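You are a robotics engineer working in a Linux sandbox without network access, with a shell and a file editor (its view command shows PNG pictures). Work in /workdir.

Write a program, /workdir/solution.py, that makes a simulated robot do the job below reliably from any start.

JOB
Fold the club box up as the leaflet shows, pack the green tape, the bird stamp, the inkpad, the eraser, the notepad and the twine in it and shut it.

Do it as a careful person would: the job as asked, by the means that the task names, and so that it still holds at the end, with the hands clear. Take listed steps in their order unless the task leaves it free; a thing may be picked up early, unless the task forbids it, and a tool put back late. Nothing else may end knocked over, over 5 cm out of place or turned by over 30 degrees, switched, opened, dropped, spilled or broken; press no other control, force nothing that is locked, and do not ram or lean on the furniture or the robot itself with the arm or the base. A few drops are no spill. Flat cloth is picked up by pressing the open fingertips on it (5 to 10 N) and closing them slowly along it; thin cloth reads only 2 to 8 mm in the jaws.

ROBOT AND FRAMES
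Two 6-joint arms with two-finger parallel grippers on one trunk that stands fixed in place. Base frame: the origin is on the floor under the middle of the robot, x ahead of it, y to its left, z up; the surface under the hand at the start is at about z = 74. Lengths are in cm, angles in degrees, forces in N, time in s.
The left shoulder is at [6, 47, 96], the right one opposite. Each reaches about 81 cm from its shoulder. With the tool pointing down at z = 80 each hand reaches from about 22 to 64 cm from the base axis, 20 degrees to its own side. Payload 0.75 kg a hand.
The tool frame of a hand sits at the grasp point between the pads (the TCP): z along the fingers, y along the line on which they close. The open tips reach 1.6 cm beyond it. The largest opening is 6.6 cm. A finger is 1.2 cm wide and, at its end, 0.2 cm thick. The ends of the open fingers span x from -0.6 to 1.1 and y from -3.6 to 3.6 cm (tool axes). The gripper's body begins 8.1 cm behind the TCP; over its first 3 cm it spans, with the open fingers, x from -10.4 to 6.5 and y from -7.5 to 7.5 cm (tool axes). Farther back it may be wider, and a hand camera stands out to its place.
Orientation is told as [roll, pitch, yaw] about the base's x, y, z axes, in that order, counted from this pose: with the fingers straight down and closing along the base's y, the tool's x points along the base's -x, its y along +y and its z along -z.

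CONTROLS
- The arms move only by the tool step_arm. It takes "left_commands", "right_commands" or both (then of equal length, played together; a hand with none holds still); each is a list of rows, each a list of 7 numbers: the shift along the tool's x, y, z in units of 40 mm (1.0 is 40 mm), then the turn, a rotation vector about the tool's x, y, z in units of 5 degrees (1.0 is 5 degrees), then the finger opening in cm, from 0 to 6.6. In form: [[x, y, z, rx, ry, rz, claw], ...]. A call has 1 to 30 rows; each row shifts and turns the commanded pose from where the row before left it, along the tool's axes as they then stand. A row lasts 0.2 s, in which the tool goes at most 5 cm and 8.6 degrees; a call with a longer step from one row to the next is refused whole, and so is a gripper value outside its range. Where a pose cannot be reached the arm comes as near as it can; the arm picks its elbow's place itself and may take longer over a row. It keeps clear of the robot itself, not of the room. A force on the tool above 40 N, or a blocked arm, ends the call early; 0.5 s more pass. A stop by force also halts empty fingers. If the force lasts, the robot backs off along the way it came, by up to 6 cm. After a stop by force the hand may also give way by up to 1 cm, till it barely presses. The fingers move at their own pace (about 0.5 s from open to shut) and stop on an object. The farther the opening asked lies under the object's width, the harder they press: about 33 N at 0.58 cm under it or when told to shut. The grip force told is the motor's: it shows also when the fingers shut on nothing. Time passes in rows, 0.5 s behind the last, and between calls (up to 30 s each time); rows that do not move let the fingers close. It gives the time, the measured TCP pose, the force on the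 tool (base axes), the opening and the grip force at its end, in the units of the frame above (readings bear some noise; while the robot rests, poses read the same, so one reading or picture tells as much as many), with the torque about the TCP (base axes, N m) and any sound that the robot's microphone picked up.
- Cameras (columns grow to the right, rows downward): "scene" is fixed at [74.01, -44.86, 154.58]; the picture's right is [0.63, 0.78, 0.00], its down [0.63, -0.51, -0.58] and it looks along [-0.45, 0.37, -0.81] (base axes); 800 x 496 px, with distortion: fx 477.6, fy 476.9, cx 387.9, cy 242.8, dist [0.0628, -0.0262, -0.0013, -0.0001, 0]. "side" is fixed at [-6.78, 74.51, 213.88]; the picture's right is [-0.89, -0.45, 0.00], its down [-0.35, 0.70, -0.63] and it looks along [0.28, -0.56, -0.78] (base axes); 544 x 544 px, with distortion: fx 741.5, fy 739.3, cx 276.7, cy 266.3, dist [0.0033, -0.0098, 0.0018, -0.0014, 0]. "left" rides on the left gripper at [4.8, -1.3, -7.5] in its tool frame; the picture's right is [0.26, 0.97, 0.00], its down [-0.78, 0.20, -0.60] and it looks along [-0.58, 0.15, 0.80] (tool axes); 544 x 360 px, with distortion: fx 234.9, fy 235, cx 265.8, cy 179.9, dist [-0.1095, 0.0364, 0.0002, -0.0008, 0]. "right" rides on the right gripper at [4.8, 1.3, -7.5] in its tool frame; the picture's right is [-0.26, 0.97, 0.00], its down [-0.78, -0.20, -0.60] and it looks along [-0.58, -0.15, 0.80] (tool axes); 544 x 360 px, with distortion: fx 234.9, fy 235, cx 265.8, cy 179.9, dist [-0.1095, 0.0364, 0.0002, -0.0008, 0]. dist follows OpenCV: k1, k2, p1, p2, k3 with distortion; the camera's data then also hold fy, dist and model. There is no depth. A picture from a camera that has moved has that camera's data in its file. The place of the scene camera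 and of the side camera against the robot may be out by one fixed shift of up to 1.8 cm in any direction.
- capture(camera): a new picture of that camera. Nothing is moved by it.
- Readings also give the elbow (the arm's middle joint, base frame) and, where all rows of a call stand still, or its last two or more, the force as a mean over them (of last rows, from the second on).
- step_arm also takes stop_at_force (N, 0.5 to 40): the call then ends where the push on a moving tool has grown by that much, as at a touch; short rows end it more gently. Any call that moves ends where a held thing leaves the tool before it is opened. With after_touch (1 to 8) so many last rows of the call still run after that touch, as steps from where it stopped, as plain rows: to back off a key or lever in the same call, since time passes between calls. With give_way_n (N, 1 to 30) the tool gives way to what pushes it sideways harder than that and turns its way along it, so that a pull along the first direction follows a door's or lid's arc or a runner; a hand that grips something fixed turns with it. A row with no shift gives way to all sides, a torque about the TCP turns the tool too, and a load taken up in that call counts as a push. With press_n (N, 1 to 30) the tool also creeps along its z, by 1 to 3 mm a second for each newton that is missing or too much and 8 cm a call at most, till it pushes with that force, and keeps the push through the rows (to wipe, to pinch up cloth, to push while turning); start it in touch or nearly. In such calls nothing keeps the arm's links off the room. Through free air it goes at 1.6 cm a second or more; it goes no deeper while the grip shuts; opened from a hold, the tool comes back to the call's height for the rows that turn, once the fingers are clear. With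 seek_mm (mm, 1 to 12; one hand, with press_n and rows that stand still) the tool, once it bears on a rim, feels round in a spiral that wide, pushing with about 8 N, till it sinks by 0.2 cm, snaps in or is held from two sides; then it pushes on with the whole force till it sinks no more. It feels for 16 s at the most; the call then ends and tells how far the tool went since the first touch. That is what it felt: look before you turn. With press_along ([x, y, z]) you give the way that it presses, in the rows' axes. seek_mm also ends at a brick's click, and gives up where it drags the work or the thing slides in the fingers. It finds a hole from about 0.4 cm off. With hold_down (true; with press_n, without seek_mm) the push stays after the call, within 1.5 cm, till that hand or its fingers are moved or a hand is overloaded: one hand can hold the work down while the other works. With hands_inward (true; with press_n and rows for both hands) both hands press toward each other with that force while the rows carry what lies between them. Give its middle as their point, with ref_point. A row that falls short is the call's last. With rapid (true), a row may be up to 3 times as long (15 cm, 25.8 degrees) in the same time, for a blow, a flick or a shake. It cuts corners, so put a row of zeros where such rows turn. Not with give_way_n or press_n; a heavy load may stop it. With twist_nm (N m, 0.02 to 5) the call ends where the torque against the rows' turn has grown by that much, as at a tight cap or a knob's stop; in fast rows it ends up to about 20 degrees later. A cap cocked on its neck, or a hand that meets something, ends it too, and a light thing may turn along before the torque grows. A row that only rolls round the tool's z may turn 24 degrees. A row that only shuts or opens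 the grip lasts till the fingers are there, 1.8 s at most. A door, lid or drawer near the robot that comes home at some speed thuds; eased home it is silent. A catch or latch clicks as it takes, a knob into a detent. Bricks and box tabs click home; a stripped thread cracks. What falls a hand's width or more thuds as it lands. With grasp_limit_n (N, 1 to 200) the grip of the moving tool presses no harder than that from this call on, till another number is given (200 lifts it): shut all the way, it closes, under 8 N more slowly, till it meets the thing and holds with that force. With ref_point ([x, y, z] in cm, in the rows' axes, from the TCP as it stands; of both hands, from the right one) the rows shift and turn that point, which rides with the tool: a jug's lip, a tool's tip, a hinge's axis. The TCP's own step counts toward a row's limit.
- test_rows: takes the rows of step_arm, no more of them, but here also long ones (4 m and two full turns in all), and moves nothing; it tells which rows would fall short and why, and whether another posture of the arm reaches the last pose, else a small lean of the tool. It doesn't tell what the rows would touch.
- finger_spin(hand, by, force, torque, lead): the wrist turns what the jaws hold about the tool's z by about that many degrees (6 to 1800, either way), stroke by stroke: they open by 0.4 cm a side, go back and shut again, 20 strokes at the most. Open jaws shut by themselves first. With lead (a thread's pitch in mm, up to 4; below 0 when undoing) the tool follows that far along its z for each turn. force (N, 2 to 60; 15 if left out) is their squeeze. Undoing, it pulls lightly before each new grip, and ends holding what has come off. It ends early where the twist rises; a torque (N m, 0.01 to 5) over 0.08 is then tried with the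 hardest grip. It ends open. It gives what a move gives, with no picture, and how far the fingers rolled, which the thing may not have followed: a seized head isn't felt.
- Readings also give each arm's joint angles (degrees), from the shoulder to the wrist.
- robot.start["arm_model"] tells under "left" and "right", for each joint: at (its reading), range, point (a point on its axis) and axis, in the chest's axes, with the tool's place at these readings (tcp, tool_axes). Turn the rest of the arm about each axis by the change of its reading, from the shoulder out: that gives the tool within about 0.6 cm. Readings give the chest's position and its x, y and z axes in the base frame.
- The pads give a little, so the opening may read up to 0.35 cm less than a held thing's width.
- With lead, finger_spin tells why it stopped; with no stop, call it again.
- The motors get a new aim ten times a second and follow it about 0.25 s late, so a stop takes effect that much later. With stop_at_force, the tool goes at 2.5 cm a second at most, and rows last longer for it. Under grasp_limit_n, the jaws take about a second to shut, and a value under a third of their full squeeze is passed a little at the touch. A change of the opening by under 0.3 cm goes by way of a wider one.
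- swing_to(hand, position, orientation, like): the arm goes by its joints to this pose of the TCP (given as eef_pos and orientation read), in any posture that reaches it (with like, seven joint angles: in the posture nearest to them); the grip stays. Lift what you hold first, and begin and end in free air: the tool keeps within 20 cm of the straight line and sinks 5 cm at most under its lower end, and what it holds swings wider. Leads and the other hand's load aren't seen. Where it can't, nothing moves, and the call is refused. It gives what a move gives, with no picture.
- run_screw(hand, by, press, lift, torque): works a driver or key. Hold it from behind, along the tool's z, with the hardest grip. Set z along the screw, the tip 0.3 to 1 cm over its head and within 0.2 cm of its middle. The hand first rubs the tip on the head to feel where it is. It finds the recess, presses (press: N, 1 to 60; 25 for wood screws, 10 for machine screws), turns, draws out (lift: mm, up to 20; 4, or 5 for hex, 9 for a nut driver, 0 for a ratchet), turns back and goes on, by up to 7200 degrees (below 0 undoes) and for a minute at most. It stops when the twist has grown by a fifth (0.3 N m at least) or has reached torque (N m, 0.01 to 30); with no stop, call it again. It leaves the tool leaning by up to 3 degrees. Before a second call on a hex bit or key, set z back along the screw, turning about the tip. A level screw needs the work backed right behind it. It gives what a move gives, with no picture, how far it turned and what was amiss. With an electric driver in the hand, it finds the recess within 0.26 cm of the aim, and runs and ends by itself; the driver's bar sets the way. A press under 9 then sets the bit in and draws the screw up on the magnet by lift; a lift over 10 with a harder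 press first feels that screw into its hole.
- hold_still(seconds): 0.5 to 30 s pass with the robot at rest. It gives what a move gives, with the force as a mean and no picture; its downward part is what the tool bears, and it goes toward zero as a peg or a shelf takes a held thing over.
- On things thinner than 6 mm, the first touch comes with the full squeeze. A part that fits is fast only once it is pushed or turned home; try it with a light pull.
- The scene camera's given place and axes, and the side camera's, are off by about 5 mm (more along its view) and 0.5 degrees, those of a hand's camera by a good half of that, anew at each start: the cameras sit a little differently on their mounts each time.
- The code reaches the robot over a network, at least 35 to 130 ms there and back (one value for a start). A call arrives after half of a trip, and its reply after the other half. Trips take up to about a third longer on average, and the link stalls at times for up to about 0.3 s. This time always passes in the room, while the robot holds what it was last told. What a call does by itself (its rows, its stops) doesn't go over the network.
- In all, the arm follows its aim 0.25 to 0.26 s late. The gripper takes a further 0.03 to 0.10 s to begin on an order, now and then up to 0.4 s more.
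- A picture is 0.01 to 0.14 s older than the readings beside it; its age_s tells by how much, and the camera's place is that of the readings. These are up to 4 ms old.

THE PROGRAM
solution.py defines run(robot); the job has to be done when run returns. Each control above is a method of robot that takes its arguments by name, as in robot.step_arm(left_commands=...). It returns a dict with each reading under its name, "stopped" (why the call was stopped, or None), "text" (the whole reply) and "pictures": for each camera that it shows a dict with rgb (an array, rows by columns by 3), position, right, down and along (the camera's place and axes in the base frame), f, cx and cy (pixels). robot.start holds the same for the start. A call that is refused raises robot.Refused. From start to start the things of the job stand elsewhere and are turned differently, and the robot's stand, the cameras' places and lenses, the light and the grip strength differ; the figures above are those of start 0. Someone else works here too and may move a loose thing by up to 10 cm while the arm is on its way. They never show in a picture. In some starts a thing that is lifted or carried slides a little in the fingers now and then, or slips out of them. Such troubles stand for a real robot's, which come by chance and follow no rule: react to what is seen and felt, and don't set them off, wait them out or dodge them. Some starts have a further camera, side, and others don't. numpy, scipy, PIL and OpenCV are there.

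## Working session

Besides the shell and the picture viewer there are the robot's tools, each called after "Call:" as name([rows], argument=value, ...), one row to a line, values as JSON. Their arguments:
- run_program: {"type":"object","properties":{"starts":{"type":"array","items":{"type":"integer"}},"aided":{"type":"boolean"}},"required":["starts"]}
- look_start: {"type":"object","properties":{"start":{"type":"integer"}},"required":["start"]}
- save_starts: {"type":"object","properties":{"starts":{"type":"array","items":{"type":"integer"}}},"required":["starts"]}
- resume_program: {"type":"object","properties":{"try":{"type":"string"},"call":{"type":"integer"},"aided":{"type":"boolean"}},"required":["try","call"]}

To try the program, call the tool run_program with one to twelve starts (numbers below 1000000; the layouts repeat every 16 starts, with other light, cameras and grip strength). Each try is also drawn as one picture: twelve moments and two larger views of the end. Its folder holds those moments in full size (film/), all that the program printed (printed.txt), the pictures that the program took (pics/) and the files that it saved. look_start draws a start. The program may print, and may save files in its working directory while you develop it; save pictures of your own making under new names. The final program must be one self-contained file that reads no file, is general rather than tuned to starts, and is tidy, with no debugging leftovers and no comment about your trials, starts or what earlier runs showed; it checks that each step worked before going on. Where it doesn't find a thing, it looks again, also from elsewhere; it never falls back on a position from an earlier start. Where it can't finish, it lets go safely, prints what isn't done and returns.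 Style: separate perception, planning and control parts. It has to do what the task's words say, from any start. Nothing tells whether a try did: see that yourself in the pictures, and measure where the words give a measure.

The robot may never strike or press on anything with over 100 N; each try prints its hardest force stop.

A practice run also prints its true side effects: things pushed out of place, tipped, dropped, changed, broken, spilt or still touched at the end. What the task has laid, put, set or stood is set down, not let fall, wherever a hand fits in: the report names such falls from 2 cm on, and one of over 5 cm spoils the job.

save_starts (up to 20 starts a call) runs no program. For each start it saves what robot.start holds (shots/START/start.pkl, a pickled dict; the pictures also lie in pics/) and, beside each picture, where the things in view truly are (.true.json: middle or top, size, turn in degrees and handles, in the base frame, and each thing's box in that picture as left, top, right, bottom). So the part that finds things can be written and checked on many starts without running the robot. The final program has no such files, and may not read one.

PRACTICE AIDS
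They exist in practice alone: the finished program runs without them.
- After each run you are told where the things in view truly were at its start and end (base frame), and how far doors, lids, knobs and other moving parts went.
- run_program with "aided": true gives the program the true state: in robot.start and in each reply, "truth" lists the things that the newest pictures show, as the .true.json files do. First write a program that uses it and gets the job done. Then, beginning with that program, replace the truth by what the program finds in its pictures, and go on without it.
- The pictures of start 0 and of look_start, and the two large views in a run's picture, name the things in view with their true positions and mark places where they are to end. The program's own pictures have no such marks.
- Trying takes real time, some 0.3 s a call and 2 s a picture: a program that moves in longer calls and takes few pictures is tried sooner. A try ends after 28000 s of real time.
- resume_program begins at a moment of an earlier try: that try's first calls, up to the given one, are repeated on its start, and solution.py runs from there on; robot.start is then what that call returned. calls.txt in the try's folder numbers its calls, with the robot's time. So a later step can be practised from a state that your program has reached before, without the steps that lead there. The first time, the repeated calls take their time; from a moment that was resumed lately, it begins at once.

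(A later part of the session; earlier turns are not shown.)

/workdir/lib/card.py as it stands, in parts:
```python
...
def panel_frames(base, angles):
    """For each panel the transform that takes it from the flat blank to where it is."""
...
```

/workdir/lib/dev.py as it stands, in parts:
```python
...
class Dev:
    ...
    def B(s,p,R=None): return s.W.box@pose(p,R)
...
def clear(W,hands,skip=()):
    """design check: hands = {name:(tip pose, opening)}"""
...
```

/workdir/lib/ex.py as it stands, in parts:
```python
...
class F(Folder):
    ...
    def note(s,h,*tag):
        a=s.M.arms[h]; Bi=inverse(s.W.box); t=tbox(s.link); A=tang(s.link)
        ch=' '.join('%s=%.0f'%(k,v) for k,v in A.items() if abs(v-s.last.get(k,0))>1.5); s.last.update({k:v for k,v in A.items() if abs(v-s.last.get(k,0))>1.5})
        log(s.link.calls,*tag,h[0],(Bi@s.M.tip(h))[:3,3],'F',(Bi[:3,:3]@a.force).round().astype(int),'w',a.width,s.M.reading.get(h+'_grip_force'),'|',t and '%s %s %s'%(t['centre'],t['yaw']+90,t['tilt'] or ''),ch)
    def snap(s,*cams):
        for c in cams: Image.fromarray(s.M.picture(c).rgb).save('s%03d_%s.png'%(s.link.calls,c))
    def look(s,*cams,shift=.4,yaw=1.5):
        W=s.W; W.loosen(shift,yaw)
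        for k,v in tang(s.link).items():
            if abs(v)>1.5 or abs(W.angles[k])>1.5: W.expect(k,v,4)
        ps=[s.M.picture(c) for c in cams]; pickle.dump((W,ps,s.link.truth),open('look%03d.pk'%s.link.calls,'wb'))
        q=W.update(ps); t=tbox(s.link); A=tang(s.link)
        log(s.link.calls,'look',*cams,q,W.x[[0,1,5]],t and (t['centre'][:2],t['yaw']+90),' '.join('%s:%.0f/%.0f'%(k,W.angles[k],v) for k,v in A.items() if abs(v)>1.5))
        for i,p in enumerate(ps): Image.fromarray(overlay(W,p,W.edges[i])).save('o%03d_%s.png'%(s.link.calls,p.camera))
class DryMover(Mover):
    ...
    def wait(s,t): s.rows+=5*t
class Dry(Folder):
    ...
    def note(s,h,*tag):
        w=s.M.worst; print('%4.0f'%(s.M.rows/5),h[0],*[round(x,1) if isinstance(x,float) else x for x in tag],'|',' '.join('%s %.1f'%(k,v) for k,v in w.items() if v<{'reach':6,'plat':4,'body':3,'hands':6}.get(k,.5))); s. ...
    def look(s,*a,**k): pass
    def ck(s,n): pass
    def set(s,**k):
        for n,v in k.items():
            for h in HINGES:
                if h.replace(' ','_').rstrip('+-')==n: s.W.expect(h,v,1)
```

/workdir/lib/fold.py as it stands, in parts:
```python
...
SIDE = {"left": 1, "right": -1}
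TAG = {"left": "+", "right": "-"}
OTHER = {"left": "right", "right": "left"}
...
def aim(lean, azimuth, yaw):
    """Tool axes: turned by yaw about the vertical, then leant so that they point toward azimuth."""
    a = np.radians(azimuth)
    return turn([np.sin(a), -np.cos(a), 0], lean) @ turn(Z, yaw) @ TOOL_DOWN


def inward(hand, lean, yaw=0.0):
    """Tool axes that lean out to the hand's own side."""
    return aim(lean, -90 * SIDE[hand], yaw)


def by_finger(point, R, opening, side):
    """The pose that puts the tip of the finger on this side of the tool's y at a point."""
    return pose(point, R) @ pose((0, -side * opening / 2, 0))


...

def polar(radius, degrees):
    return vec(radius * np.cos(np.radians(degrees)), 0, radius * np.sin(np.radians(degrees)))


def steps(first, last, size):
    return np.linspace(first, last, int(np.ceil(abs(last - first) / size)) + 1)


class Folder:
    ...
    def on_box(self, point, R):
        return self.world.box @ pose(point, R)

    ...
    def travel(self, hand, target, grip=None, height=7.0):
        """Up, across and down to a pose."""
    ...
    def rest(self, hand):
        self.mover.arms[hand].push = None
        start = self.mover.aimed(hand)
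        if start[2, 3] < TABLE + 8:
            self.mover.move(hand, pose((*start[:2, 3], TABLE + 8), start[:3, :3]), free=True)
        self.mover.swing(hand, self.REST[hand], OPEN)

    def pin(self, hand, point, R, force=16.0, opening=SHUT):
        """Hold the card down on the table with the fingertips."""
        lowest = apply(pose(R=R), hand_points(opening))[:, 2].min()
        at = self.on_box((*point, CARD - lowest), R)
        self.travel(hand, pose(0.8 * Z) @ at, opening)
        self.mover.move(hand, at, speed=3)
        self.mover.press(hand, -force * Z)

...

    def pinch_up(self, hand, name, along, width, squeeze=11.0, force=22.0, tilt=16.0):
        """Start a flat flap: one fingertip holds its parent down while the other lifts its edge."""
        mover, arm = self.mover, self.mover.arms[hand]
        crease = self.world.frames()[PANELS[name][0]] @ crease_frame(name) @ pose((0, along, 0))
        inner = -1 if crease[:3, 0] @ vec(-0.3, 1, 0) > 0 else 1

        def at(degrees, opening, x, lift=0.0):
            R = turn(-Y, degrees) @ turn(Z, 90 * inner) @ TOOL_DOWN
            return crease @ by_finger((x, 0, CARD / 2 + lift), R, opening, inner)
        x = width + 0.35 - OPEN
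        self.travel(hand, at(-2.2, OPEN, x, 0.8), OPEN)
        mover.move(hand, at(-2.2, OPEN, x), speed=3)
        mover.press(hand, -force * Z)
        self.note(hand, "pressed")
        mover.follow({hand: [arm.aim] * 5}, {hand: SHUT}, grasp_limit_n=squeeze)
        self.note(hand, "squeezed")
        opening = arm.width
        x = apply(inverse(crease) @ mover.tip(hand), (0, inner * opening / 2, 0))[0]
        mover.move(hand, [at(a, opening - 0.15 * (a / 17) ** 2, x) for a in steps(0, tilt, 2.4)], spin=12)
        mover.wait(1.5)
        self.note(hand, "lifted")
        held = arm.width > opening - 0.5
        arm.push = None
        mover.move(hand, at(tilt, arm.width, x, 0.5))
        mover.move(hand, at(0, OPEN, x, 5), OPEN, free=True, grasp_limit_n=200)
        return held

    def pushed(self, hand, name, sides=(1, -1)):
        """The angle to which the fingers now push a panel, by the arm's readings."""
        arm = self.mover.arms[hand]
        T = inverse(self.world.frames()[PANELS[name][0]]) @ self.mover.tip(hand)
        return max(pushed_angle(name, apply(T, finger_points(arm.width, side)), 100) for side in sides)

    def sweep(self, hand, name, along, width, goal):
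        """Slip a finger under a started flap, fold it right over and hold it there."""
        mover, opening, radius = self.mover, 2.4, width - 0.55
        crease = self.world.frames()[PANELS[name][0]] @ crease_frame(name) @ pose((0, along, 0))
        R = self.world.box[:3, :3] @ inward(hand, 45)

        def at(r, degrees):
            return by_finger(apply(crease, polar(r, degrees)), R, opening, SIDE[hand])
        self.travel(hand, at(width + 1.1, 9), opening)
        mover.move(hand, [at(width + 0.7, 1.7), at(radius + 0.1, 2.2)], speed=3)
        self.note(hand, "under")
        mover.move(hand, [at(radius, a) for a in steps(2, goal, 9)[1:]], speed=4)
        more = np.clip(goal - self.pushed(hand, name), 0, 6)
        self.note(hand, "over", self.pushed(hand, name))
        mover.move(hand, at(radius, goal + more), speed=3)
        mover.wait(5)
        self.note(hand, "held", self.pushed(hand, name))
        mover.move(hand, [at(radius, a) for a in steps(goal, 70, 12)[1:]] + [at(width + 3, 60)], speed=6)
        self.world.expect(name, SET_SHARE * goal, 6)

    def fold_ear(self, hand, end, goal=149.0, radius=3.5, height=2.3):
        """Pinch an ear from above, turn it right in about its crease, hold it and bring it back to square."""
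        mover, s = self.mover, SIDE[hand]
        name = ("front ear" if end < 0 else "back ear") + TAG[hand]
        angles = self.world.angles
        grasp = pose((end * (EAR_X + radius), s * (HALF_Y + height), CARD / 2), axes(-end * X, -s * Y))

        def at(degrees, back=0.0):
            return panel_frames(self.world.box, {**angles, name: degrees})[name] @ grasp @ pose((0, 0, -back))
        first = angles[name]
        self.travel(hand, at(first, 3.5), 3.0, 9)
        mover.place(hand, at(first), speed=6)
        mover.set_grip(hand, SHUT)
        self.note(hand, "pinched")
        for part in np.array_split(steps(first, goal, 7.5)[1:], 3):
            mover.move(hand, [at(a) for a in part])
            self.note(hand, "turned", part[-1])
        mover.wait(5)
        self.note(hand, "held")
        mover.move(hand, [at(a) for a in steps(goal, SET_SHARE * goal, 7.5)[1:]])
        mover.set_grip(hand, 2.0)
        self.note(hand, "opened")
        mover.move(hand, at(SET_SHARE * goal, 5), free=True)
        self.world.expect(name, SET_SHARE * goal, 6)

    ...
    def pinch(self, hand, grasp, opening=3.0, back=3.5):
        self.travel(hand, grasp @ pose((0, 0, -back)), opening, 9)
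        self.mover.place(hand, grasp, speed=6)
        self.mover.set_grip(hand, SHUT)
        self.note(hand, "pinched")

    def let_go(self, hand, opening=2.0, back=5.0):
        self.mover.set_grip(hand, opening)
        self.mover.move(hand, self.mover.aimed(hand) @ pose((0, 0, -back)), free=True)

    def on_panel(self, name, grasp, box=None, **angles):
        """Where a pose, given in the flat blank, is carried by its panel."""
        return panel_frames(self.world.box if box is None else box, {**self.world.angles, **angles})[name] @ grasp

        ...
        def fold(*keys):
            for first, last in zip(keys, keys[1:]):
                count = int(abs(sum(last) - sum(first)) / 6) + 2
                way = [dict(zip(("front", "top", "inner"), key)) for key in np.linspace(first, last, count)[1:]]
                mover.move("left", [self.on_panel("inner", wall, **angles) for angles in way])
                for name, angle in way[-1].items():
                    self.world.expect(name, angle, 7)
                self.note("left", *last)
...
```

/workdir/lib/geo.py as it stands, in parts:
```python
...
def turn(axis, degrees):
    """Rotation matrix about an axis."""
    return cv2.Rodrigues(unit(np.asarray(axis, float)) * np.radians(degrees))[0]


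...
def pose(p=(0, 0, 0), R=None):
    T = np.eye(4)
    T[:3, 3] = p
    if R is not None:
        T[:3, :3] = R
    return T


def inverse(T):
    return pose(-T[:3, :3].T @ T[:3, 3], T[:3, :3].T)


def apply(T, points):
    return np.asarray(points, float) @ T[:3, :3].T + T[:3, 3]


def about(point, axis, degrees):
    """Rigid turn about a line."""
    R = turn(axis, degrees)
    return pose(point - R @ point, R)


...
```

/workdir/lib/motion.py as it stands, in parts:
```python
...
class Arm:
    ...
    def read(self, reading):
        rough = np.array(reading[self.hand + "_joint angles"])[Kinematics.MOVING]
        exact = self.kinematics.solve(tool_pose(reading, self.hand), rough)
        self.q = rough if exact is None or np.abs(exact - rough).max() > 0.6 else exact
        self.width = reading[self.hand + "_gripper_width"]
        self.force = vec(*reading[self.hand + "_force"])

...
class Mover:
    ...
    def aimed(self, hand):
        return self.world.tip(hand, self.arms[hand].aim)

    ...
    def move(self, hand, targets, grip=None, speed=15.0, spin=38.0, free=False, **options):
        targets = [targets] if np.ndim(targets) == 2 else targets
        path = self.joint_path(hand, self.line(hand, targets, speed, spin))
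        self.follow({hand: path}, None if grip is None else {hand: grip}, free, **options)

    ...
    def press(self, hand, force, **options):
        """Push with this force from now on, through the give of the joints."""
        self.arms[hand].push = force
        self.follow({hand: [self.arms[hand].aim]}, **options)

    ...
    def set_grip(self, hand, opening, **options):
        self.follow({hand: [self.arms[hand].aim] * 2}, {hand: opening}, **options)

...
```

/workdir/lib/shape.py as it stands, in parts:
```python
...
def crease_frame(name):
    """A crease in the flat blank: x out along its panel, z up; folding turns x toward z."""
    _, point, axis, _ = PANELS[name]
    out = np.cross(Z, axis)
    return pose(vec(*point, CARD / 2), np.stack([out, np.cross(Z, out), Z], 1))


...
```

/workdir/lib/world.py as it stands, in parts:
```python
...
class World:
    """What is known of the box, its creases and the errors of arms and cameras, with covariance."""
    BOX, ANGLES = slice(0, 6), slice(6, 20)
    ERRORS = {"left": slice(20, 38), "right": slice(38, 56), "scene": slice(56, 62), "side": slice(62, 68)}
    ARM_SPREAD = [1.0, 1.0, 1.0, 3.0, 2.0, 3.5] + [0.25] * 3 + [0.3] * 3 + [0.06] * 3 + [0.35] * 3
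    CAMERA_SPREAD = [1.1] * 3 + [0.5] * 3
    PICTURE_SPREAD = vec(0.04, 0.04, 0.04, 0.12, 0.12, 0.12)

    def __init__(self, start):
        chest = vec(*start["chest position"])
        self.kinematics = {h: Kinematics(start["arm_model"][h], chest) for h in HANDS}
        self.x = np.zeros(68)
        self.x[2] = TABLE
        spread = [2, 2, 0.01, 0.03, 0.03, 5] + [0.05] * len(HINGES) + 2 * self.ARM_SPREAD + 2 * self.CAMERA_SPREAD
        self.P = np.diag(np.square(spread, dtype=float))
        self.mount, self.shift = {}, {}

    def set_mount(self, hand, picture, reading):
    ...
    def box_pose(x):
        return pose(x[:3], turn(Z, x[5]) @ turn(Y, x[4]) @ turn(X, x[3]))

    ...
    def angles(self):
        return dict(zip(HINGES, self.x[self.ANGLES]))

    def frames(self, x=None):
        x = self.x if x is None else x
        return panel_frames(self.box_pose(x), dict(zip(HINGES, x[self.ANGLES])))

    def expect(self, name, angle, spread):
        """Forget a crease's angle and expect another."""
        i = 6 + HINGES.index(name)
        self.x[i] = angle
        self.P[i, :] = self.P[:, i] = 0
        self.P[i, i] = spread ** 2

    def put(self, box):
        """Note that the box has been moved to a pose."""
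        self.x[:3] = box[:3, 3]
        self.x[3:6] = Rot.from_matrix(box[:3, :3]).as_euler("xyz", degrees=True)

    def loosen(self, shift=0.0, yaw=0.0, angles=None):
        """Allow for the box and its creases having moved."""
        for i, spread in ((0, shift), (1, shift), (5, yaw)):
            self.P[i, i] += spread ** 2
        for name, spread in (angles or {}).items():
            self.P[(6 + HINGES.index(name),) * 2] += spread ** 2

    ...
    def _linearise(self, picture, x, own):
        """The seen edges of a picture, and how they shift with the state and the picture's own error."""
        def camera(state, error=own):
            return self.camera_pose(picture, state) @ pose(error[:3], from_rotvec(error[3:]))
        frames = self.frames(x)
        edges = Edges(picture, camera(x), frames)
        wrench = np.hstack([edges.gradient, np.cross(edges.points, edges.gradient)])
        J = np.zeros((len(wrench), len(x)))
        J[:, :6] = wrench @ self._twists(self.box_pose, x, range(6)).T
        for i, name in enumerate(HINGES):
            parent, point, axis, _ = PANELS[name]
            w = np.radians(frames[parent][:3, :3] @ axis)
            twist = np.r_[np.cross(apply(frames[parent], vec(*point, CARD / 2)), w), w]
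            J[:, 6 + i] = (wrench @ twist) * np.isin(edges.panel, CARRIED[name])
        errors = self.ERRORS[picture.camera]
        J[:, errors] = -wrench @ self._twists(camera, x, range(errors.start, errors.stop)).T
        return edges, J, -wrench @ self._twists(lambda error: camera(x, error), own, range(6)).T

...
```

```bash
cd /workdir; cat > t12.py <<'E'
import sys; sys.path[:0]=['lib']
from ex import *
f=Dry(pose((34.6,-6.8,74),turn(Z,-4))); f.set(side=89,front_ear=90,back_ear=87,front=90,top=70,inner=110)
for y,l,yaw in ((5,30,0),(6,35,0),(5,25,-45),(4,25,-90),(6,25,-90)):
  print(y,l,yaw,clear(f.W,{'right':(f.on_box((-5.35,-5.3,.4),inward('right',14,90)),.9),'left':(f.on_box((-5.3,y,5),inward('left',l,yaw)),0)}))
E
python t12.py
cat > solution.py <<'E'
import sys; sys.path[:0]=['/workdir/lib']
from ex import *
@guard
def run(robot):
    f=F(robot,'032_start5/f'); M=f.M; B=f.on_box; W=f.W
    f.look('left','scene',shift=.8)
    M.set_grip('right',1.0); f.note('right','ease')
    R=inward('left',28,-45)
    f.travel('left',B((-5.25,6,5.8),R),SHUT,10); f.snap('left')
    M.move('left',B((-5.25,6,4.95),R),speed=2); f.note('left','touch')
    for F_ in (6,12,18,24):
        M.press('left',-F_*Z); f.note('left','press',F_)
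    M.set_grip('right',0); f.note('right','shut')
    M.set_grip('right',2.5); f.note('right','open')
    f.rest('left'); f.note('left','off')
    M.move('right',M.aimed('right')@pose((0,0,-7)),free=True); f.note('right','off')
    f.rest('right'); f.look('scene','left','right')
    f.ck('g')
E
```

```text
5 30 0 r reach 38 plat 4.1 low 0.28 body 7.7 floor:0.1 front:0.1 top:0.5 inner:0.1 front ear-:0.3 | l reach 45 plat 7.5 low 4.86 body 9.6 front:0.3 top:0.1 inner:0.1 front ear+:0.4 | hands 1.2
6 35 0 r reach 38 plat 4.1 low 0.28 body 7.7 floor:0.1 front:0.1 top:0.5 inner:0.1 front ear-:0.3 | l reach 43 plat 7.5 low 4.84 body 8.6 front:0.3 top:0.0 inner:0.1 front ear+:0.4 | hands 3.2
5 25 -45 r reach 38 plat 4.1 low 0.28 body 7.7 floor:0.1 front:0.1 top:0.5 inner:0.1 front ear-:0.3 | l reach 47 plat 7.4 low 4.77 body 10.5 front:0.3 top:0.0 inner:0.1 front ear+:0.3 | hands 0.4
4 25 -90 r reach 38 plat 4.1 low 0.28 body 7.7 floor:0.1 front:0.1 top:0.5 inner:0.1 front ear-:0.3 | l reach 48 plat 6.4 low 4.80 body 10.7 front:0.2 top:0.0 inner:0.0 front ear+:0.7 | hands 0.4
6 25 -90 r reach 38 plat 4.1 low 0.28 body 7.7 floor:0.1 front:0.1 top:0.5 inner:0.1 front ear-:0.3 | l reach 46 plat 6.5 low 4.80 body 10.7 front:0.2 top:0.0 inner:0.0 front ear+:0.3 | hands 0.9
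```

Call:
resume_program(try="032_start5", call=270, aided=true)

```text
start 5: the program ran to its end; ended at 483 s after 23 calls; force stops 0; side effects: none; picture: runs/033_start5/film.png
truly, at the start (base frame, cm): club box middle [34.8, -8.9, 74.1], turned -97.0 degrees; green tape middle [51.4, 9.8, 74.9], turned 176.0 degrees; club box inside top [34.9, -8.9, 74.3], turned -97.0 degrees; bird stamp middle [48.2, -32.4, 75.0], turned -174.0 degrees; inkpad middle [33.7, -33.4, 74.9], turned -136.0 degrees; eraser middle [32.4, 21.2, 74.8], turned -60.0 degrees; notepad middle [61.3, 8.1, 74.8], turned -108.0 degrees; twine middle [30.8, -27.5, 75.0], turned -108.0 degrees; club box left side middle [36.1, 2.4, 74.1], turned to 0.0 degrees (shut 90.0, open 0.0); club box left front ear middle [28.0, 3.4, 74.1], turned to -0.0 degrees (shut 90.0, open 0.0); club box right back ear middle [41.2, -21.2, 74.1], turned to 0.0 degrees (shut 90.0, open 0.0); club box left back ear middle [43.9, 1.5, 74.1], turned to 0.0 degrees (shut 90.0, open 0.0); club box right lid wing middle [49.0, -21.0, 74.1], turned to 0.0 degrees (shut 90.0, open 0.0); club box right side middle [33.4, -20.3, 74.1], turned to 0.0 degrees (shut 90.0, open 0.0); club box front wall middle [26.9, -8.0, 74.1], turned to -0.0 degrees (shut 90.0, open 0.0); club box wall top middle [24.3, -7.7, 74.1], turned to -0.0 degrees (shut 90.0, open 0.0)
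truly, at the end (base frame, cm): club box middle [34.6, -6.5, 74.2], turned -92.0 degrees; green tape middle [51.4, 9.8, 74.9], turned 176.0 degrees; club box inside top [34.8, -6.5, 74.3], turned -92.0 degrees; bird stamp middle [48.2, -32.4, 75.0], turned -174.0 degrees; inkpad middle [33.7, -33.4, 74.9], turned -136.0 degrees; eraser middle [32.4, 21.2, 74.8], turned -60.0 degrees; notepad middle [61.3, 8.1, 74.8], turned -108.0 degrees; twine middle [30.8, -27.5, 75.0], turned -108.0 degrees; purple bead middle [34.9, 31.3, 76.1], turned -90.0 degrees; gold spacer middle [39.9, 31.3, 75.7], turned -90.0 degrees; end ball middle [34.9, 36.0, 76.0], turned -90.0 degrees; club box right side middle [34.3, -15.7, 76.4], turned to 88.7 degrees (shut 90.0, open 0.0); dotted bead middle [44.9, 31.3, 76.2], turned -90.0 degrees; club box left side middle [35.0, 2.7, 76.4], turned to 88.8 degrees (shut 90.0, open 0.0); bead board middle [39.9, 36.0, 74.9], turned -90.0 degrees; club box right front ear middle [29.0, -12.7, 76.5], turned to 89.6 degrees (shut 90.0, open 0.0)
truly, parts that move: club box left side turns from 90 (shut) to 0 (open) degrees: 0 at the start, 0 to 88.9 on the way, 88.8 at the end; club box left front ear turns from 90 (shut) to 0 (open) degrees: -0 at the start, -0 to 89.6 on the way, 89.6 at the end; club box right back ear turns from 90 (shut) to 0 (open) degrees: 0 at the start, 0 to 87.5 on the way, 86.6 at the end; club box left back ear turns from 90 (shut) to 0 (open) degrees: 0 at the start, 0 to 86.6 on the way, 86.4 at the end; club box right lid wing turns from 90 (shut) to 0 (open) degrees: 0 at the start, 0 to 1.5 on the way, 1.4 at the end; club box right side turns from 90 (shut) to 0 (open) degrees: 0 at the start, 0 to 90 on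 the way, 88.7 at the end; club box front wall turns from 90 (shut) to 0 (open) degrees: -0 at the start, -0 to 91.4 on the way, 89.4 at the end; club box wall top turns from 90 (shut) to 0 (open) degrees: -0 at the start, -0 to 97.3 on the way, 81.4 at the end
```

```bash
cd /workdir; cat runs/033*/log.txt | cut -c1-400
```

```text
272 look left scene 0.88 [34.75 -6.96 -3.2 ] ([34.6, -6.8], -4.0) front ear-:90/90 front:91/90 inner:110/110 top:70/70 side-:93/89 back ear-:88/87 front ear+:90/90
273 ease r [-5.28 -5.08  0.39] F [ 1  1 -1] w 0.93 3.8 | [34.7, -6.7, 74.2] -3.0  front ear-=90 front=90 inner=108 top=72 side-=89 back ear-=87 front ear+=90
279 touch l [-5.17  5.93  5.1 ] F [ 1 -2  3] w 0.0 26.1 | [34.6, -6.7, 74.1] -3.0  inner=103 top=75 side+=89
280 press 6 l [-5.26  5.99  4.98] F [ 0 -2  7] w 0.0 25.9 | [34.6, -6.7, 74.2] -3.0 1 top=77
281 press 12 l [-5.28  6.    4.95] F [ 2 -3 14] w 0.0 25.3 | [34.6, -6.7, 74.2] -3.0 1 inner=102
   SOUND heard click, click
282 press 18 l [-5.35  6.03  4.94] F [ 5 -7 19] w 0.0 25.9 | [34.6, -6.6, 74.3] -3.0 1 inner=99 top=81
283 press 24 l [-5.42  6.    4.92] F [ 5 -6 24] w 0.0 25.8 | [34.6, -6.6, 74.4] -3.0 2 
284 shut r [-5.34 -5.09  0.34] F [-1 -1  0] w 0.85 26.2 | [34.6, -6.6, 74.3] -3.0 2 
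285 open r [-5.46 -5.03  0.36] F [-2 -1  2] w 2.45 0.0 | [34.7, -6.5, 74.4] -2.0 2 
287 off l [-4.14 26.57 14.69] F [ 6 -4  0] w 6.6 0.0 | [34.7, -6.5, 74.2] -2.0  
288 off r [-5.23 -6.67  7.48] F [ 4  5 -4] w 2.45 0.0 | [34.6, -6.5, 74.2] -2.0  
293 look scene left right 0.9 [34.67 -6.67 -2.35] ([34.6, -6.5], -2.0) side-:92/89 side+:88/89 front ear-:90/90
CK g 293
```

```bash
cd /workdir; python - <<'E'
s=open('lib/world.py').read()
s=s.replace('''        return panel_frames(self.box_pose(x), dict(zip(HINGES, x[self.ANGLES])))
''','''        return self.frames_at(self.box_pose(x), dict(zip(HINGES, x[self.ANGLES])))

    def frames_at(self, box, angles):
        """The panels' frames; box is the pose of the panel that lies on the table."""
        return panel_frames(box @ inverse(panel_frames(np.eye(4), angles)[self.lying]), angles)
''').replace('''        self.mount, self.shift = {}, {}
''','''        self.mount, self.shift = {}, {}
''').replace('''    PICTURE_SPREAD =''','''    lying = "floor"
    PICTURE_SPREAD =''').replace('''(wrench @ twist) * np.isin(edges.panel, CARRIED[name])''','''(wrench @ twist) * (np.isin(edges.panel, CARRIED[name]) - float(name == self.lying))''')
open('lib/world.py','w').write(s)
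s=open('lib/fold.py').read()
s=s.replace('''        return panel_frames(self.world.box if box is None else box, {**self.world.angles, **angles})[name] @ grasp''','''        return self.world.frames_at(self.world.box if box is None else box, {**self.world.angles, **angles})[name] @ grasp''')
old=s[s.index("    def sweep("):s.index("    def fold_ear(")]
new='''    def sweep(self, hand, name, along, width, goal, skew=0.0, lean=42.0, opening=4.0):
        """Slip a finger under a started flap, fold it right over and hold it there.

        With a skew, the finger comes in from the flap's end, which then lies at along."""
        mover, radius = self.mover, width - 0.55
        crease = self.world.frames()[PANELS[name][0]] @ crease_frame(name) @ pose((0, along, 0))
        outward = turn(Z, skew) @ X
        R = crease[:3, :3] @ turn(Z, skew + 180) @ aim(lean, 0, 90 * SIDE[hand])

        def at(degrees, out=0.0, lift=0.0):
            inset = np.sin(np.radians(skew)) * np.interp(degrees, (5, 40), (0.55, 1.6))
            point = polar(radius, degrees) - inset * Y + out * outward + lift * Z
            return by_finger(apply(crease, point), R, opening, SIDE[hand])
        self.travel(hand, at(2, 1.7, 0.7), opening)
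        mover.move(hand, [at(2, 1.25), at(2.4, 0.1)], speed=3)
        self.note(hand, "under")
        mover.move(hand, [at(a) for a in steps(2, goal, 9)[1:]], speed=4)
        more = np.clip(goal - self.pushed(hand, name), 0, 6)
        self.note(hand, "over", self.pushed(hand, name))
        mover.move(hand, at(goal + more), speed=3)
        mover.wait(5)
        self.note(hand, "held", self.pushed(hand, name))
        mover.move(hand, [at(a) for a in steps(goal, 0.5 * goal, 12)[1:]] + [at(0.4 * goal, 2.0, 2.5)], speed=6)
        self.world.expect(name, set_angle(goal), 6)

'''
s=s.replace(old,new)
s=s.replace('''def polar(''','''def set_angle(held):
    """The angle at which a crease comes to rest after it has been held at another."""
    return 0.635 * (held - 12)


def polar(''')
s+='''
    def tray_grasp(self, tipped, lean):
        """The right hand's pinch on the right side wall, with the tray tipped back about the back wall's crease."""
        point = apply(about(vec(HALF_X, 0, CARD / 2), Y, tipped), (1.3, -HALF_Y - 0.05, 3.2))
        return self.on_box(point, turn(Y, lean) @ TOOL_DOWN)

    def carry_tray(self, target):
        """Slide the box along the table by its right side wall."""
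        self.pinch("right", self.tray_grasp(0, -8))
        self.world.put(target)
        self.mover.move("right", self.tray_grasp(0, -8), speed=6, spin=15)
        self.world.loosen(0.4, 3.0)
        self.note("right", "carried")

    def raise_back(self):
        """Fold the back wall square to the floor, by standing the tray on it. The tray stays tipped back."""
        def at(tipped):
            return self.tray_grasp(tipped, np.interp(tipped, (0, 92), (-8, 42)))
        self.pin("left", (12.5, 4.0), inward("left", 28), 20)
        self.world.lying = "back"
        for part in np.array_split(steps(0, 94, 6)[1:], 3):
            self.mover.move("right", [at(a) for a in part], speed=4)
            self.world.expect("back", part[-1], 5)
            self.note("right", "tipped", part[-1])
        self.mover.wait(5)
        self.mover.move("right", [at(a) for a in steps(94, 46, 8)[1:]], speed=4)
        self.world.expect("back", 46, 7)
        self.note("right", "back")
        self.let_go("right", 3.0)
        self.note("right", "let go")

    def set_down(self):
        """Tip the tray forward onto its floor again."""
        first = self.world.angles["back"]

        def at(tipped):
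            return self.tray_grasp(tipped, tipped * 0.6 - 8)
        self.pinch("right", at(first))
        self.mover.move("right", [at(a) for a in steps(first, 0, 6)[1:]], speed=4)
        self.world.lying = "floor"
        self.world.expect("back", first, 8)
        self.note("right", "down")
        self.let_go("right")
'''
open('lib/fold.py','w').write(s)
s=open('lib/ex.py').read()
s=s.replace("t and '%s %s %s'%(t['centre'],t['yaw']+90,t['tilt'] or '')","t and '%s %s %s'%(t['centre'],t['yaw']+90,t['tilt'] or '')")
open('lib/ex.py','w').write(s)
E
cat > seq.py <<'E'
from ex import *
def back(f):
    W=f.W
    f.carry_tray(pose((28.5,-3.5,74),turn(Z,-6))); f.look('scene','left','right'); f.raise_back(); f.rest('right'); f.rest('left'); f.look('scene','left','right')
    f.ck('h')
def flap(f):
    f.pinch_up('right','flap',-4.5,3.7); f.note('right','up'); f.look('right')
    f.rest('right')
    f.pin('left',(15,4),inward('left',28)); f.note('left','pin'); f.sweep('right','flap',-7.3,3.7,125,-65); f.note('right','out'); f.rest('right'); f.rest('left'); f.look('scene','right')
    f.ck('i')
def wing(f,h):
    o=OTHER[h]; n='wing'+TAG[h]; al=-SIDE[h]*16.3
    f.pinch_up(h,n,al,3.76); f.note(h,'up'); f.look(h)
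    f.travel(h,f.on_box((16,SIDE[h]*17,7),inward(h,42)))
    f.pin(o,(15,-SIDE[h]*3.5),inward(o,25)); f.note(o,'pin'); f.sweep(h,n,al,3.76,151); f.note(h,'out'); f.rest(h); f.rest(o); f.look('scene',h)
E
cat > t12.py <<'E'
import sys; sys.path[:0]=['lib']
from seq import *
try:
    f=Dry(pose((34.6,-6.5,74),turn(Z,-2))); f.set(side=89,front_ear=90,back_ear=87,front=90,top=81,inner=99); f.rest('left'); f.rest('right'); f.M.worst={}
    old=f.note
    def note(h,*t): print(f.M.arms[h].q.round(),end=''); old(h,*t)
    f.note=note
    back(f); flap(f); wing(f,'right'); wing(f,'left'); f.set_down()
except Trouble as e: print(e)
print(f.W.kinematics['right'].limits)
E
python t12.py
```

```text
[ 49.  29. 105.  -9.  42.  58.]  10 r pinched | side- 0.0
[ 59.  27. 108. -11.  42.  73.]  12 r carried | side- 0.0 back ear- 0.4
[48. 32. 95. 10. 60. 48.]  19 r tipped 35.2 | hands 4.4 lid 0.0 side- 0.0
[40. 43. 79. 20. 79. 39.]  21 r tipped 64.6 | hands 3.6 side- 0.0
[35. 58. 59. 26. 97. 36.]  23 r tipped 94.0 | reach 5.0 hands 3.6 side- 0.0
[45. 36. 89. 14. 67. 44.]  29 r back | hands 3.6 floor 0.0 front 0.0 top 0.0 inner 0.0 side- 0.0 front ear- 0.0
[44. 32. 85. 13. 75. 45.]  31 r let go | hands 3.9
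[ 40.  62.  47.   2.  73. -44.]  42 r pressed | reach 2.6 lid 0.0 flap 0.4
[ 40.  62.  47.   2.  73. -44.]  44 r squeezed | reach 2.8 lid 0.0 flap 0.1
[ 46.  51.  69. -16.  52. -29.]  48 r lifted | reach 3.4 lid 0.0 flap 0.1
[ 41.  56.  48.  -0.  76. -43.]  50 r up | reach 3.0 lid 0.4
[44. 57. 61. 30. 48. 20.]  58 l pin | reach 2.7 lid 0.0
[ 24.  59.  61.  47.  65. -18.]  64 r under | reach 5.6 flap 0.0
[ 28.  49.  76.  50.  59. -20.]  67 r over 133.3 | reach 5.6 flap 0.3
[ 28.  49.  76.  50.  59. -20.]  73 r held 133.3 | 
[ 23.  52.  65.  46.  68. -16.]  75 r out | 
[39. 44. 82.  2. 52. 44.]  86 r pressed | reach 5.4 lid 0.0 wing- 0.4
[39. 44. 82.  2. 52. 44.]  88 r squeezed | lid 0.0 wing- 0.1
[ 45.  54.  62. -10.  77.  54.]  92 r lifted | reach 5.8 lid 0.0 wing- 0.1
[40. 40. 80.  0. 61. 46.]  94 r up | reach 5.9 lid 0.4
[45. 58. 57. 25. 51. 26.] 101 l pin | reach 4.5 lid 0.0
[ 25.  38. 107.  75.  36. -33.] 105 r under | wing- 0.0
[ 32.  40.  98.  70.  34. -20.] 109 r over 153.7 | hands 5.7 wing- 0.3
[ 32.  40.  98.  70.  34. -20.] 115 r held 153.7 | hands 5.7
[ 24.  30. 108.  67.  39. -23.] 118 r out | hands 5.9
[46. 64. 43.  2. 72. 40.] 129 l pressed | reach 2.0 lid 0.0 wing+ 0.4
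[46. 64. 43.  2. 72. 40.] 130 l squeezed | reach 2.2 lid 0.0 wing+ 0.1
the left hand cannot reach [45.7  4.2 74.4]
[[-175.  175.]
 [-104.   70.]
 [   2.  178.]
 [-175.  175.]
 [-105.  126.]
 [-175.  175.]]
```

```bash
cd /workdir; python - <<'E'
s=open('lib/fold.py').read()
s=s.replace("squeeze=11.0, force=22.0, tilt=16.0):","lean=0.0, squeeze=11.0, force=22.0, tilt=16.0):")
s=s.replace('''            R = turn(-Y, degrees) @ turn(Z, 90 * inner) @ TOOL_DOWN
            return crease @ by_finger((x, 0, CARD / 2 + lift), R, opening, inner)
''','''            R = turn(-Y, degrees) @ turn(X, -toward * lean) @ turn(Z, 90 * inner) @ TOOL_DOWN
            return crease @ by_finger((x, 0, CARD / 2 + lift + 0.4 * np.sin(np.radians(lean))), R, opening, inner)
        toward = np.sign(crease[:3, 1] @ (self.world.kinematics[hand].shoulder - crease[:3, 3]))
''')
open('lib/fold.py','w').write(s)
E
sed -i "s/f.pinch_up('right','flap',-4.5,3.7)/f.pinch_up('right','flap',-4.5,3.7,12)/; s/f.pinch_up(h,n,al,3.76)/f.pinch_up(h,n,al,3.76,16)/" seq.py; python t12.py | tail -n 32 | head -n 26
cat > solution.py <<'E'
import sys; sys.path[:0]=['/workdir/lib','/workdir']
from seq import *
@guard
def run(robot):
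    f=F(robot,'033_start5/g')
    back(f); flap(f); wing(f,'right'); f.ck('j'); wing(f,'left'); f.ck('k'); f.set_down(); f.rest('right'); f.look('scene','left','right'); f.ck('l')
E
```

```text
[ 37.  48.  64.  10.  60. -51.]  50 r up | lid 0.4
[44. 57. 61. 30. 48. 20.]  58 l pin | reach 5.5 lid 0.0
[ 24.  59.  61.  47.  65. -18.]  64 r under | reach 5.6 flap 0.0
[ 28.  49.  76.  50.  59. -20.]  67 r over 133.3 | reach 5.6 flap 0.3
[ 28.  49.  76.  50.  59. -20.]  73 r held 133.3 | 
[ 23.  52.  65.  46.  68. -16.]  75 r out | 
[ 45.  39.  94. -19.  37.  65.]  86 r pressed | reach 5.4 lid 0.0 wing- 0.3
[ 45.  39.  94. -19.  37.  65.]  88 r squeezed | lid 0.0 wing- 0.1
[ 50.  47.  77. -25.  62.  66.]  92 r lifted | lid 0.0 wing- 0.1
[ 45.  34.  92. -17.  46.  63.]  94 r up | lid 0.4
[45. 58. 57. 25. 51. 26.] 101 l pin | reach 4.5 lid 0.0
[ 25.  38. 107.  75.  36. -33.] 105 r under | wing- 0.0
[ 32.  40.  98.  70.  34. -20.] 109 r over 153.7 | hands 5.7 wing- 0.3
[ 32.  40.  98.  70.  34. -20.] 115 r held 153.7 | hands 5.7
[ 24.  30. 108.  67.  39. -23.] 118 r out | hands 5.9
[ 50.  53.  66. -13.  49.  52.] 129 l pressed | reach 4.4 lid 0.0 wing+ 0.3
[ 50.  53.  66. -13.  49.  52.] 130 l squeezed | lid 0.0 wing+ 0.1
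[ 55.  66.  39. -23.  77.  52.] 134 l lifted | reach 1.7 lid 0.0 wing+ 0.1
[ 51.  49.  63. -13.  57.  51.] 136 l up | reach 1.8 lid 0.4
[39. 43. 89. 33. 34. 19.] 144 r pin | reach 5.9 lid 0.0
[ 33.  50.  79.  57.  45. -13.] 148 l under | wing+ 0.0
[39. 54. 68. 52. 45. -1.] 152 l over 153.7 | hands 5.7 wing+ 0.3
[39. 54. 68. 52. 45. -1.] 157 l held 153.7 | hands 5.7
[33. 44. 80. 53. 48. -7.] 160 l out | hands 5.9
[44. 37. 88. 16. 69. 42.] 173 r pinched | side- 0.0
[ 59.  27. 108. -11.  42.  73.] 175 r down | floor 0.0 front 0.0 top 0.0 inner 0.0 side- 0.0 front ear- 0.0
```

Call:
resume_program(try="033_start5", call=293, aided=true)

```text
start 5: the program ran to its end; ended at 739 s after 147 calls; force stops 0; side effects: none; picture: runs/034_start5/film.png
truly, at the start (base frame, cm): club box middle [34.8, -8.9, 74.1], turned -97.0 degrees; green tape middle [51.4, 9.8, 74.9], turned 176.0 degrees; club box inside top [34.9, -8.9, 74.3], turned -97.0 degrees; bird stamp middle [48.2, -32.4, 75.0], turned -174.0 degrees; inkpad middle [33.7, -33.4, 74.9], turned -136.0 degrees; eraser middle [32.4, 21.2, 74.8], turned -60.0 degrees; notepad middle [61.3, 8.1, 74.8], turned -108.0 degrees; twine middle [30.8, -27.5, 75.0], turned -108.0 degrees; club box left side middle [36.1, 2.4, 74.1], turned to 0.0 degrees (shut 90.0, open 0.0); club box left front ear middle [28.0, 3.4, 74.1], turned to -0.0 degrees (shut 90.0, open 0.0); club box right back ear middle [41.2, -21.2, 74.1], turned to 0.0 degrees (shut 90.0, open 0.0); club box left back ear middle [43.9, 1.5, 74.1], turned to 0.0 degrees (shut 90.0, open 0.0); club box right lid wing middle [49.0, -21.0, 74.1], turned to 0.0 degrees (shut 90.0, open 0.0); club box right side middle [33.4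, -20.3, 74.1], turned to 0.0 degrees (shut 90.0, open 0.0); club box front wall middle [26.9, -8.0, 74.1], turned to -0.0 degrees (shut 90.0, open 0.0); club box wall top middle [24.3, -7.7, 74.1], turned to -0.0 degrees (shut 90.0, open 0.0)
truly, at the end (base frame, cm): club box middle [28.5, -4.0, 74.1], turned -95.0 degrees; green tape middle [51.4, 9.8, 74.9], turned 176.0 degrees; club box inside top [28.7, -4.0, 74.3], turned -95.0 degrees; bird stamp middle [48.2, -32.4, 75.0], turned -174.0 degrees; inkpad middle [33.7, -33.4, 74.9], turned -136.0 degrees; eraser middle [32.4, 21.2, 74.8], turned -60.0 degrees; notepad middle [61.3, 8.1, 74.8], turned -108.0 degrees; twine middle [30.8, -27.5, 75.0], turned -108.0 degrees; purple bead middle [34.9, 31.3, 76.1], turned -90.0 degrees; gold spacer middle [39.9, 31.3, 75.7], turned -90.0 degrees; club box left side middle [29.4, 5.2, 76.4], turned to 88.7 degrees (shut 90.0, open 0.0); club box left lid wing middle [42.1, 3.5, 81.2], turned to 89.9 degrees (shut 90.0, open 0.0); end ball middle [34.9, 36.0, 76.0], turned -90.0 degrees; club box right lid wing middle [40.5, -13.8, 81.2], turned to 91.1 degrees (shut 90.0, open 0.0); dotted bead middle [44.9, 31.3, 76.2], turned -90.0 degrees; club box left back ear middle [34.7, 2.1, 76.4], turned to 85.1 degrees (shut 90.0, open 0.0)
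truly, parts that move: club box left side turns from 90 (shut) to 0 (open) degrees: 0 at the start, 0 to 89 on the way, 88.7 at the end; club box left front ear turns from 90 (shut) to 0 (open) degrees: -0 at the start, -0 to -0 on the way, -0 at the end; club box right back ear turns from 90 (shut) to 0 (open) degrees: 0 at the start, 0 to 88.7 on the way, 86.1 at the end; club box left back ear turns from 90 (shut) to 0 (open) degrees: 0 at the start, 0 to 88.5 on the way, 85.1 at the end; club box right lid wing turns from 90 (shut) to 0 (open) degrees: 0 at the start, 0 to 155.2 on the way, 91.1 at the end; club box right side turns from 90 (shut) to 0 (open) degrees: 0 at the start, 0 to 91.2 on the way, 89 at the end; club box front wall turns from 90 (shut) to 0 (open) degrees: -0 at the start, -0 to 90 on the way, 89.4 at the end; club box wall top turns from 90 (shut) to 0 (open) degrees: -0 at the start, -0 to 81.4 on the way, 81.4 at the end
```

```bash
cd /workdir; cat runs/034*/log.txt | cut -c1-300
```

```text
299 pinched r [ 1.4  -9.06  3.2 ] F [-2 -1  2] w 0.17 32.8 | [34.6, -6.6, 74.2] -2.0  side-=89 back ear-=87 top=81 inner=98 front=89 back ear+=86
300 carried r [ 1.51 -8.94  3.33] F [ 4  6 -5] w 0.17 32.9 | [28.6, -3.4, 74.2] -6.0  
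303 look scene left right 0.9 [28.62 -3.36 -5.61] ([28.6, -3.4], -6.0) side-:92/89 back ear-:87/87 top:84/81 inner:98/98 front:89/89 back ear+:86/86
310 tipped 35.25 r [ 2.97 -9.15  5.03] F [-14 -12   3] w 0.17 32.7 | [29.1, -3.6, 76.6] -5.0 20 side-=91 lid=7 back=13
311 tipped 64.62 r [ 5.87 -9.14  5.36] F [-16 -13   5] w 0.2 33.3 | [30.7, -4.0, 78.1] -3.0 44 lid=0 back=44
312 tipped 94.0 r [ 8.96 -9.05  4.79] F [-13 -11  11] w 0.2 33.1 | [33.5, -4.1, 79.7] -3.0 77 back ear+=88 back ear-=89 back=77 side+=89
314 back r [ 5.99 -9.11  5.46] F [11  9 -4] w 0.17 33.0 | [30.8, -3.7, 78.8] -5.0 51 side-=89 back ear-=87 lid=3 back ear+=86 back=48
316 let go r [ 6.45 -8.94 10.15] F [ 0  0 -5] w 2.98 0.0 | [29.9, -3.6, 77.6] -5.0 38 lid=0 back=38
322 look scene left right 0.94 [28.8  -3.43 -4.81] ([29.8, -3.5], -5.0) side+:89/89 side-:91/89 back ear+:85/86
CK h 322
327 pressed r [21.3  -4.42  0.21] F [ 8  8 22] w 6.53 0.0 | [29.9, -3.5, 77.6] -5.0 38 
328 squeezed r [21.25 -4.41  0.2 ] F [ 3  2 25] w 6.17 9.0 | [30.0, -3.6, 77.6] -5.0 38 
330 lifted r [19.95 -4.63  0.54] F [-4  0  7] w 1.35 0.3 | [30.8, -4.0, 77.5] -4.0 36 flap=2 back=36
332 up r [21.45 -4.55  4.74] F [-8 -7  1] w 6.6 0.0 | [29.5, -3.8, 77.4] -4.0 35 
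333 look right 0.95 [28.74 -3.65 -4.47] ([29.5, -3.8], -4.0) flap:1/2 back ear-:86/86 back:32/35 side+:91/89
341 pin l [15.14  3.84  0.28] F [ 12 -12  16] w 0.0 24.6 | [29.6, -3.8, 77.4] -5.0 35 
346 under r [23.15 -5.62  1.67] F [-9 -6  4] w 4.0 0.4 | [29.6, -3.8, 77.4] -4.0 35 
347 over 131.63 r [18.11 -4.58  4.03] F [ 9  5 -4] w 4.0 0.0 | [29.6, -3.8, 77.4] -4.0 35 
349 held 130.71 r [18.03 -4.56  4.18] F [ 7  4 -4] w 4.0 0.1 | [29.5, -3.8, 77.4] -4.0 35 
350 out r [22.52 -6.3   6.3 ] F [ 1  1 -5] w 4.0 0.1 | [29.5, -3.8, 77.4] -4.0 35 
356 look scene right 0.71 [28.52 -3.61 -4.45] ([29.4, -3.6], -4.0) side+:89/89 side-:91/89 back ear+:85/85
CK i 356
361 pressed r [16.4  -9.53  0.17] F [ 7  7 19] w 6.58 0.2 | [29.4, -3.6, 77.4] -4.0 35 
362 squeezed r [16.38 -9.69  0.19] F [ 5  2 22] w 5.88 8.5 | [29.4, -4.1, 77.4] -4.0 35 
364 lifted r [16.37 -9.41  1.16] F [-3 -7 22] w 5.62 8.9 | [29.4, -4.1, 77.4] -4.0 35 wing-=30
366 up r [16.54 -9.88  5.24] F [ 6  7 -3] w 6.55 0.1 | [29.4, -4.0, 77.4] -4.0 35 wing-=11
367 look right 0.95 [28.44 -3.79 -4.32] ([29.4, -4.0], -4.0) wing-:10/11 back ear-:86/86 flap:1/2 side-:89/89 back:35/35 side+:89/89
376 pin l [15.02  3.45  0.24] F [ 13 -11  16] w 0.0 26.0 | [29.6, -4.3, 77.4] -4.0 35 back=35
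380 under r [ 16.34 -10.65   1.44] F [-5 -3  3] w 3.95 0.1 | [29.6, -4.3, 77.4] -4.0 35 
381 over 150.63 r [16.34 -4.83  2.88] F [-4 -7  6] w 3.98 0.4 | [29.6, -4.2, 77.4] -4.0 35 wing-=153
383 held 153.64 r [16.4  -4.62  2.84] F [-3 -4  4] w 3.98 0.5 | [29.6, -4.2, 77.4] -4.0 35 wing-=155
384 out r [ 16.13 -10.78   6.68] F [ 6  4 -5] w 3.95 0.0 | [29.6, -4.2, 77.4] -4.0 35 wing-=91
390 look scene right 0.9 [28.54 -3.83 -4.56] ([29.4, -4.0], -4.0) side+:89/89 side-:91/89 back ear+:85/85
CK j 390
395 pressed l [16.28  9.42  0.2 ] F [  8 -10  25] w 6.55 0.1 | [29.7, -4.4, 77.4] -4.0 35 
396 squeezed l [16.28  9.57  0.2 ] F [ 2 -3 26] w 6.2 8.8 | [29.8, -4.1, 77.4] -4.0 35 
398 lifted l [16.21  9.24  1.09] F [-8  9 21] w 5.55 8.9 | [29.8, -4.0, 77.4] -4.0 35 wing+=28
400 up l [16.24  9.74  4.82] F [ 9 -9 -2] w 6.6 0.0 | [29.8, -4.0, 77.4] -5.0 34 wing+=10
401 look left 0.95 [28.79 -3.8  -5.12] ([29.8, -4.0], -5.0) wing+:9/10 back ear+:85/85 flap:1/2 side+:89/89 back:34/34 wing-:91/91 back ear-:86/86
410 pin r [15.   -3.6   0.19] F [ 4  5 15] w 0.0 25.6 | [29.8, -4.0, 77.4] -5.0 35 
415 under l [16.41 10.51  1.56] F [-8  5  2] w 4.0 0.2 | [29.7, -4.0, 77.4] -5.0 35 
416 over 149.13 l [16.73  4.66  3.08] F [-9  9  4] w 4.0 0.4 | [29.8, -4.0, 77.4] -5.0 35 wing+=151
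418 held 151.93 l [16.77  4.45  3.04] F [-7  7  4] w 4.0 0.6 | [29.7, -4.1, 77.4] -5.0 35 wing+=153
419 out l [16.39 10.61  6.81] F [ 8 -4 -4] w 4.0 0.0 | [29.7, -4.1, 77.4] -5.0 35 wing+=90
425 look scene left 0.94 [28.84 -4.06 -5.1 ] ([29.7, -4.1], -5.0) side+:89/89 side-:91/89 back ear+:85/85
CK k 425
433 pinched r [ 3.72 -9.21  5.14] F [3 5 0] w 0.2 32.4 | [29.6, -4.3, 77.3] -5.0 34 
434 down r [ 1.81 -8.99  4.08] F [4 3 3] w 0.17 33.2 | [28.7, -4.0, 75.4] -5.0 13 
440 look scene left right 0.87 [28.65 -4.13 -5.11] ([28.5, -4.0], -5.0) side+:87/89 wing+:88/90 wing-:96/91 back ear+:85/85
CK l 440
```

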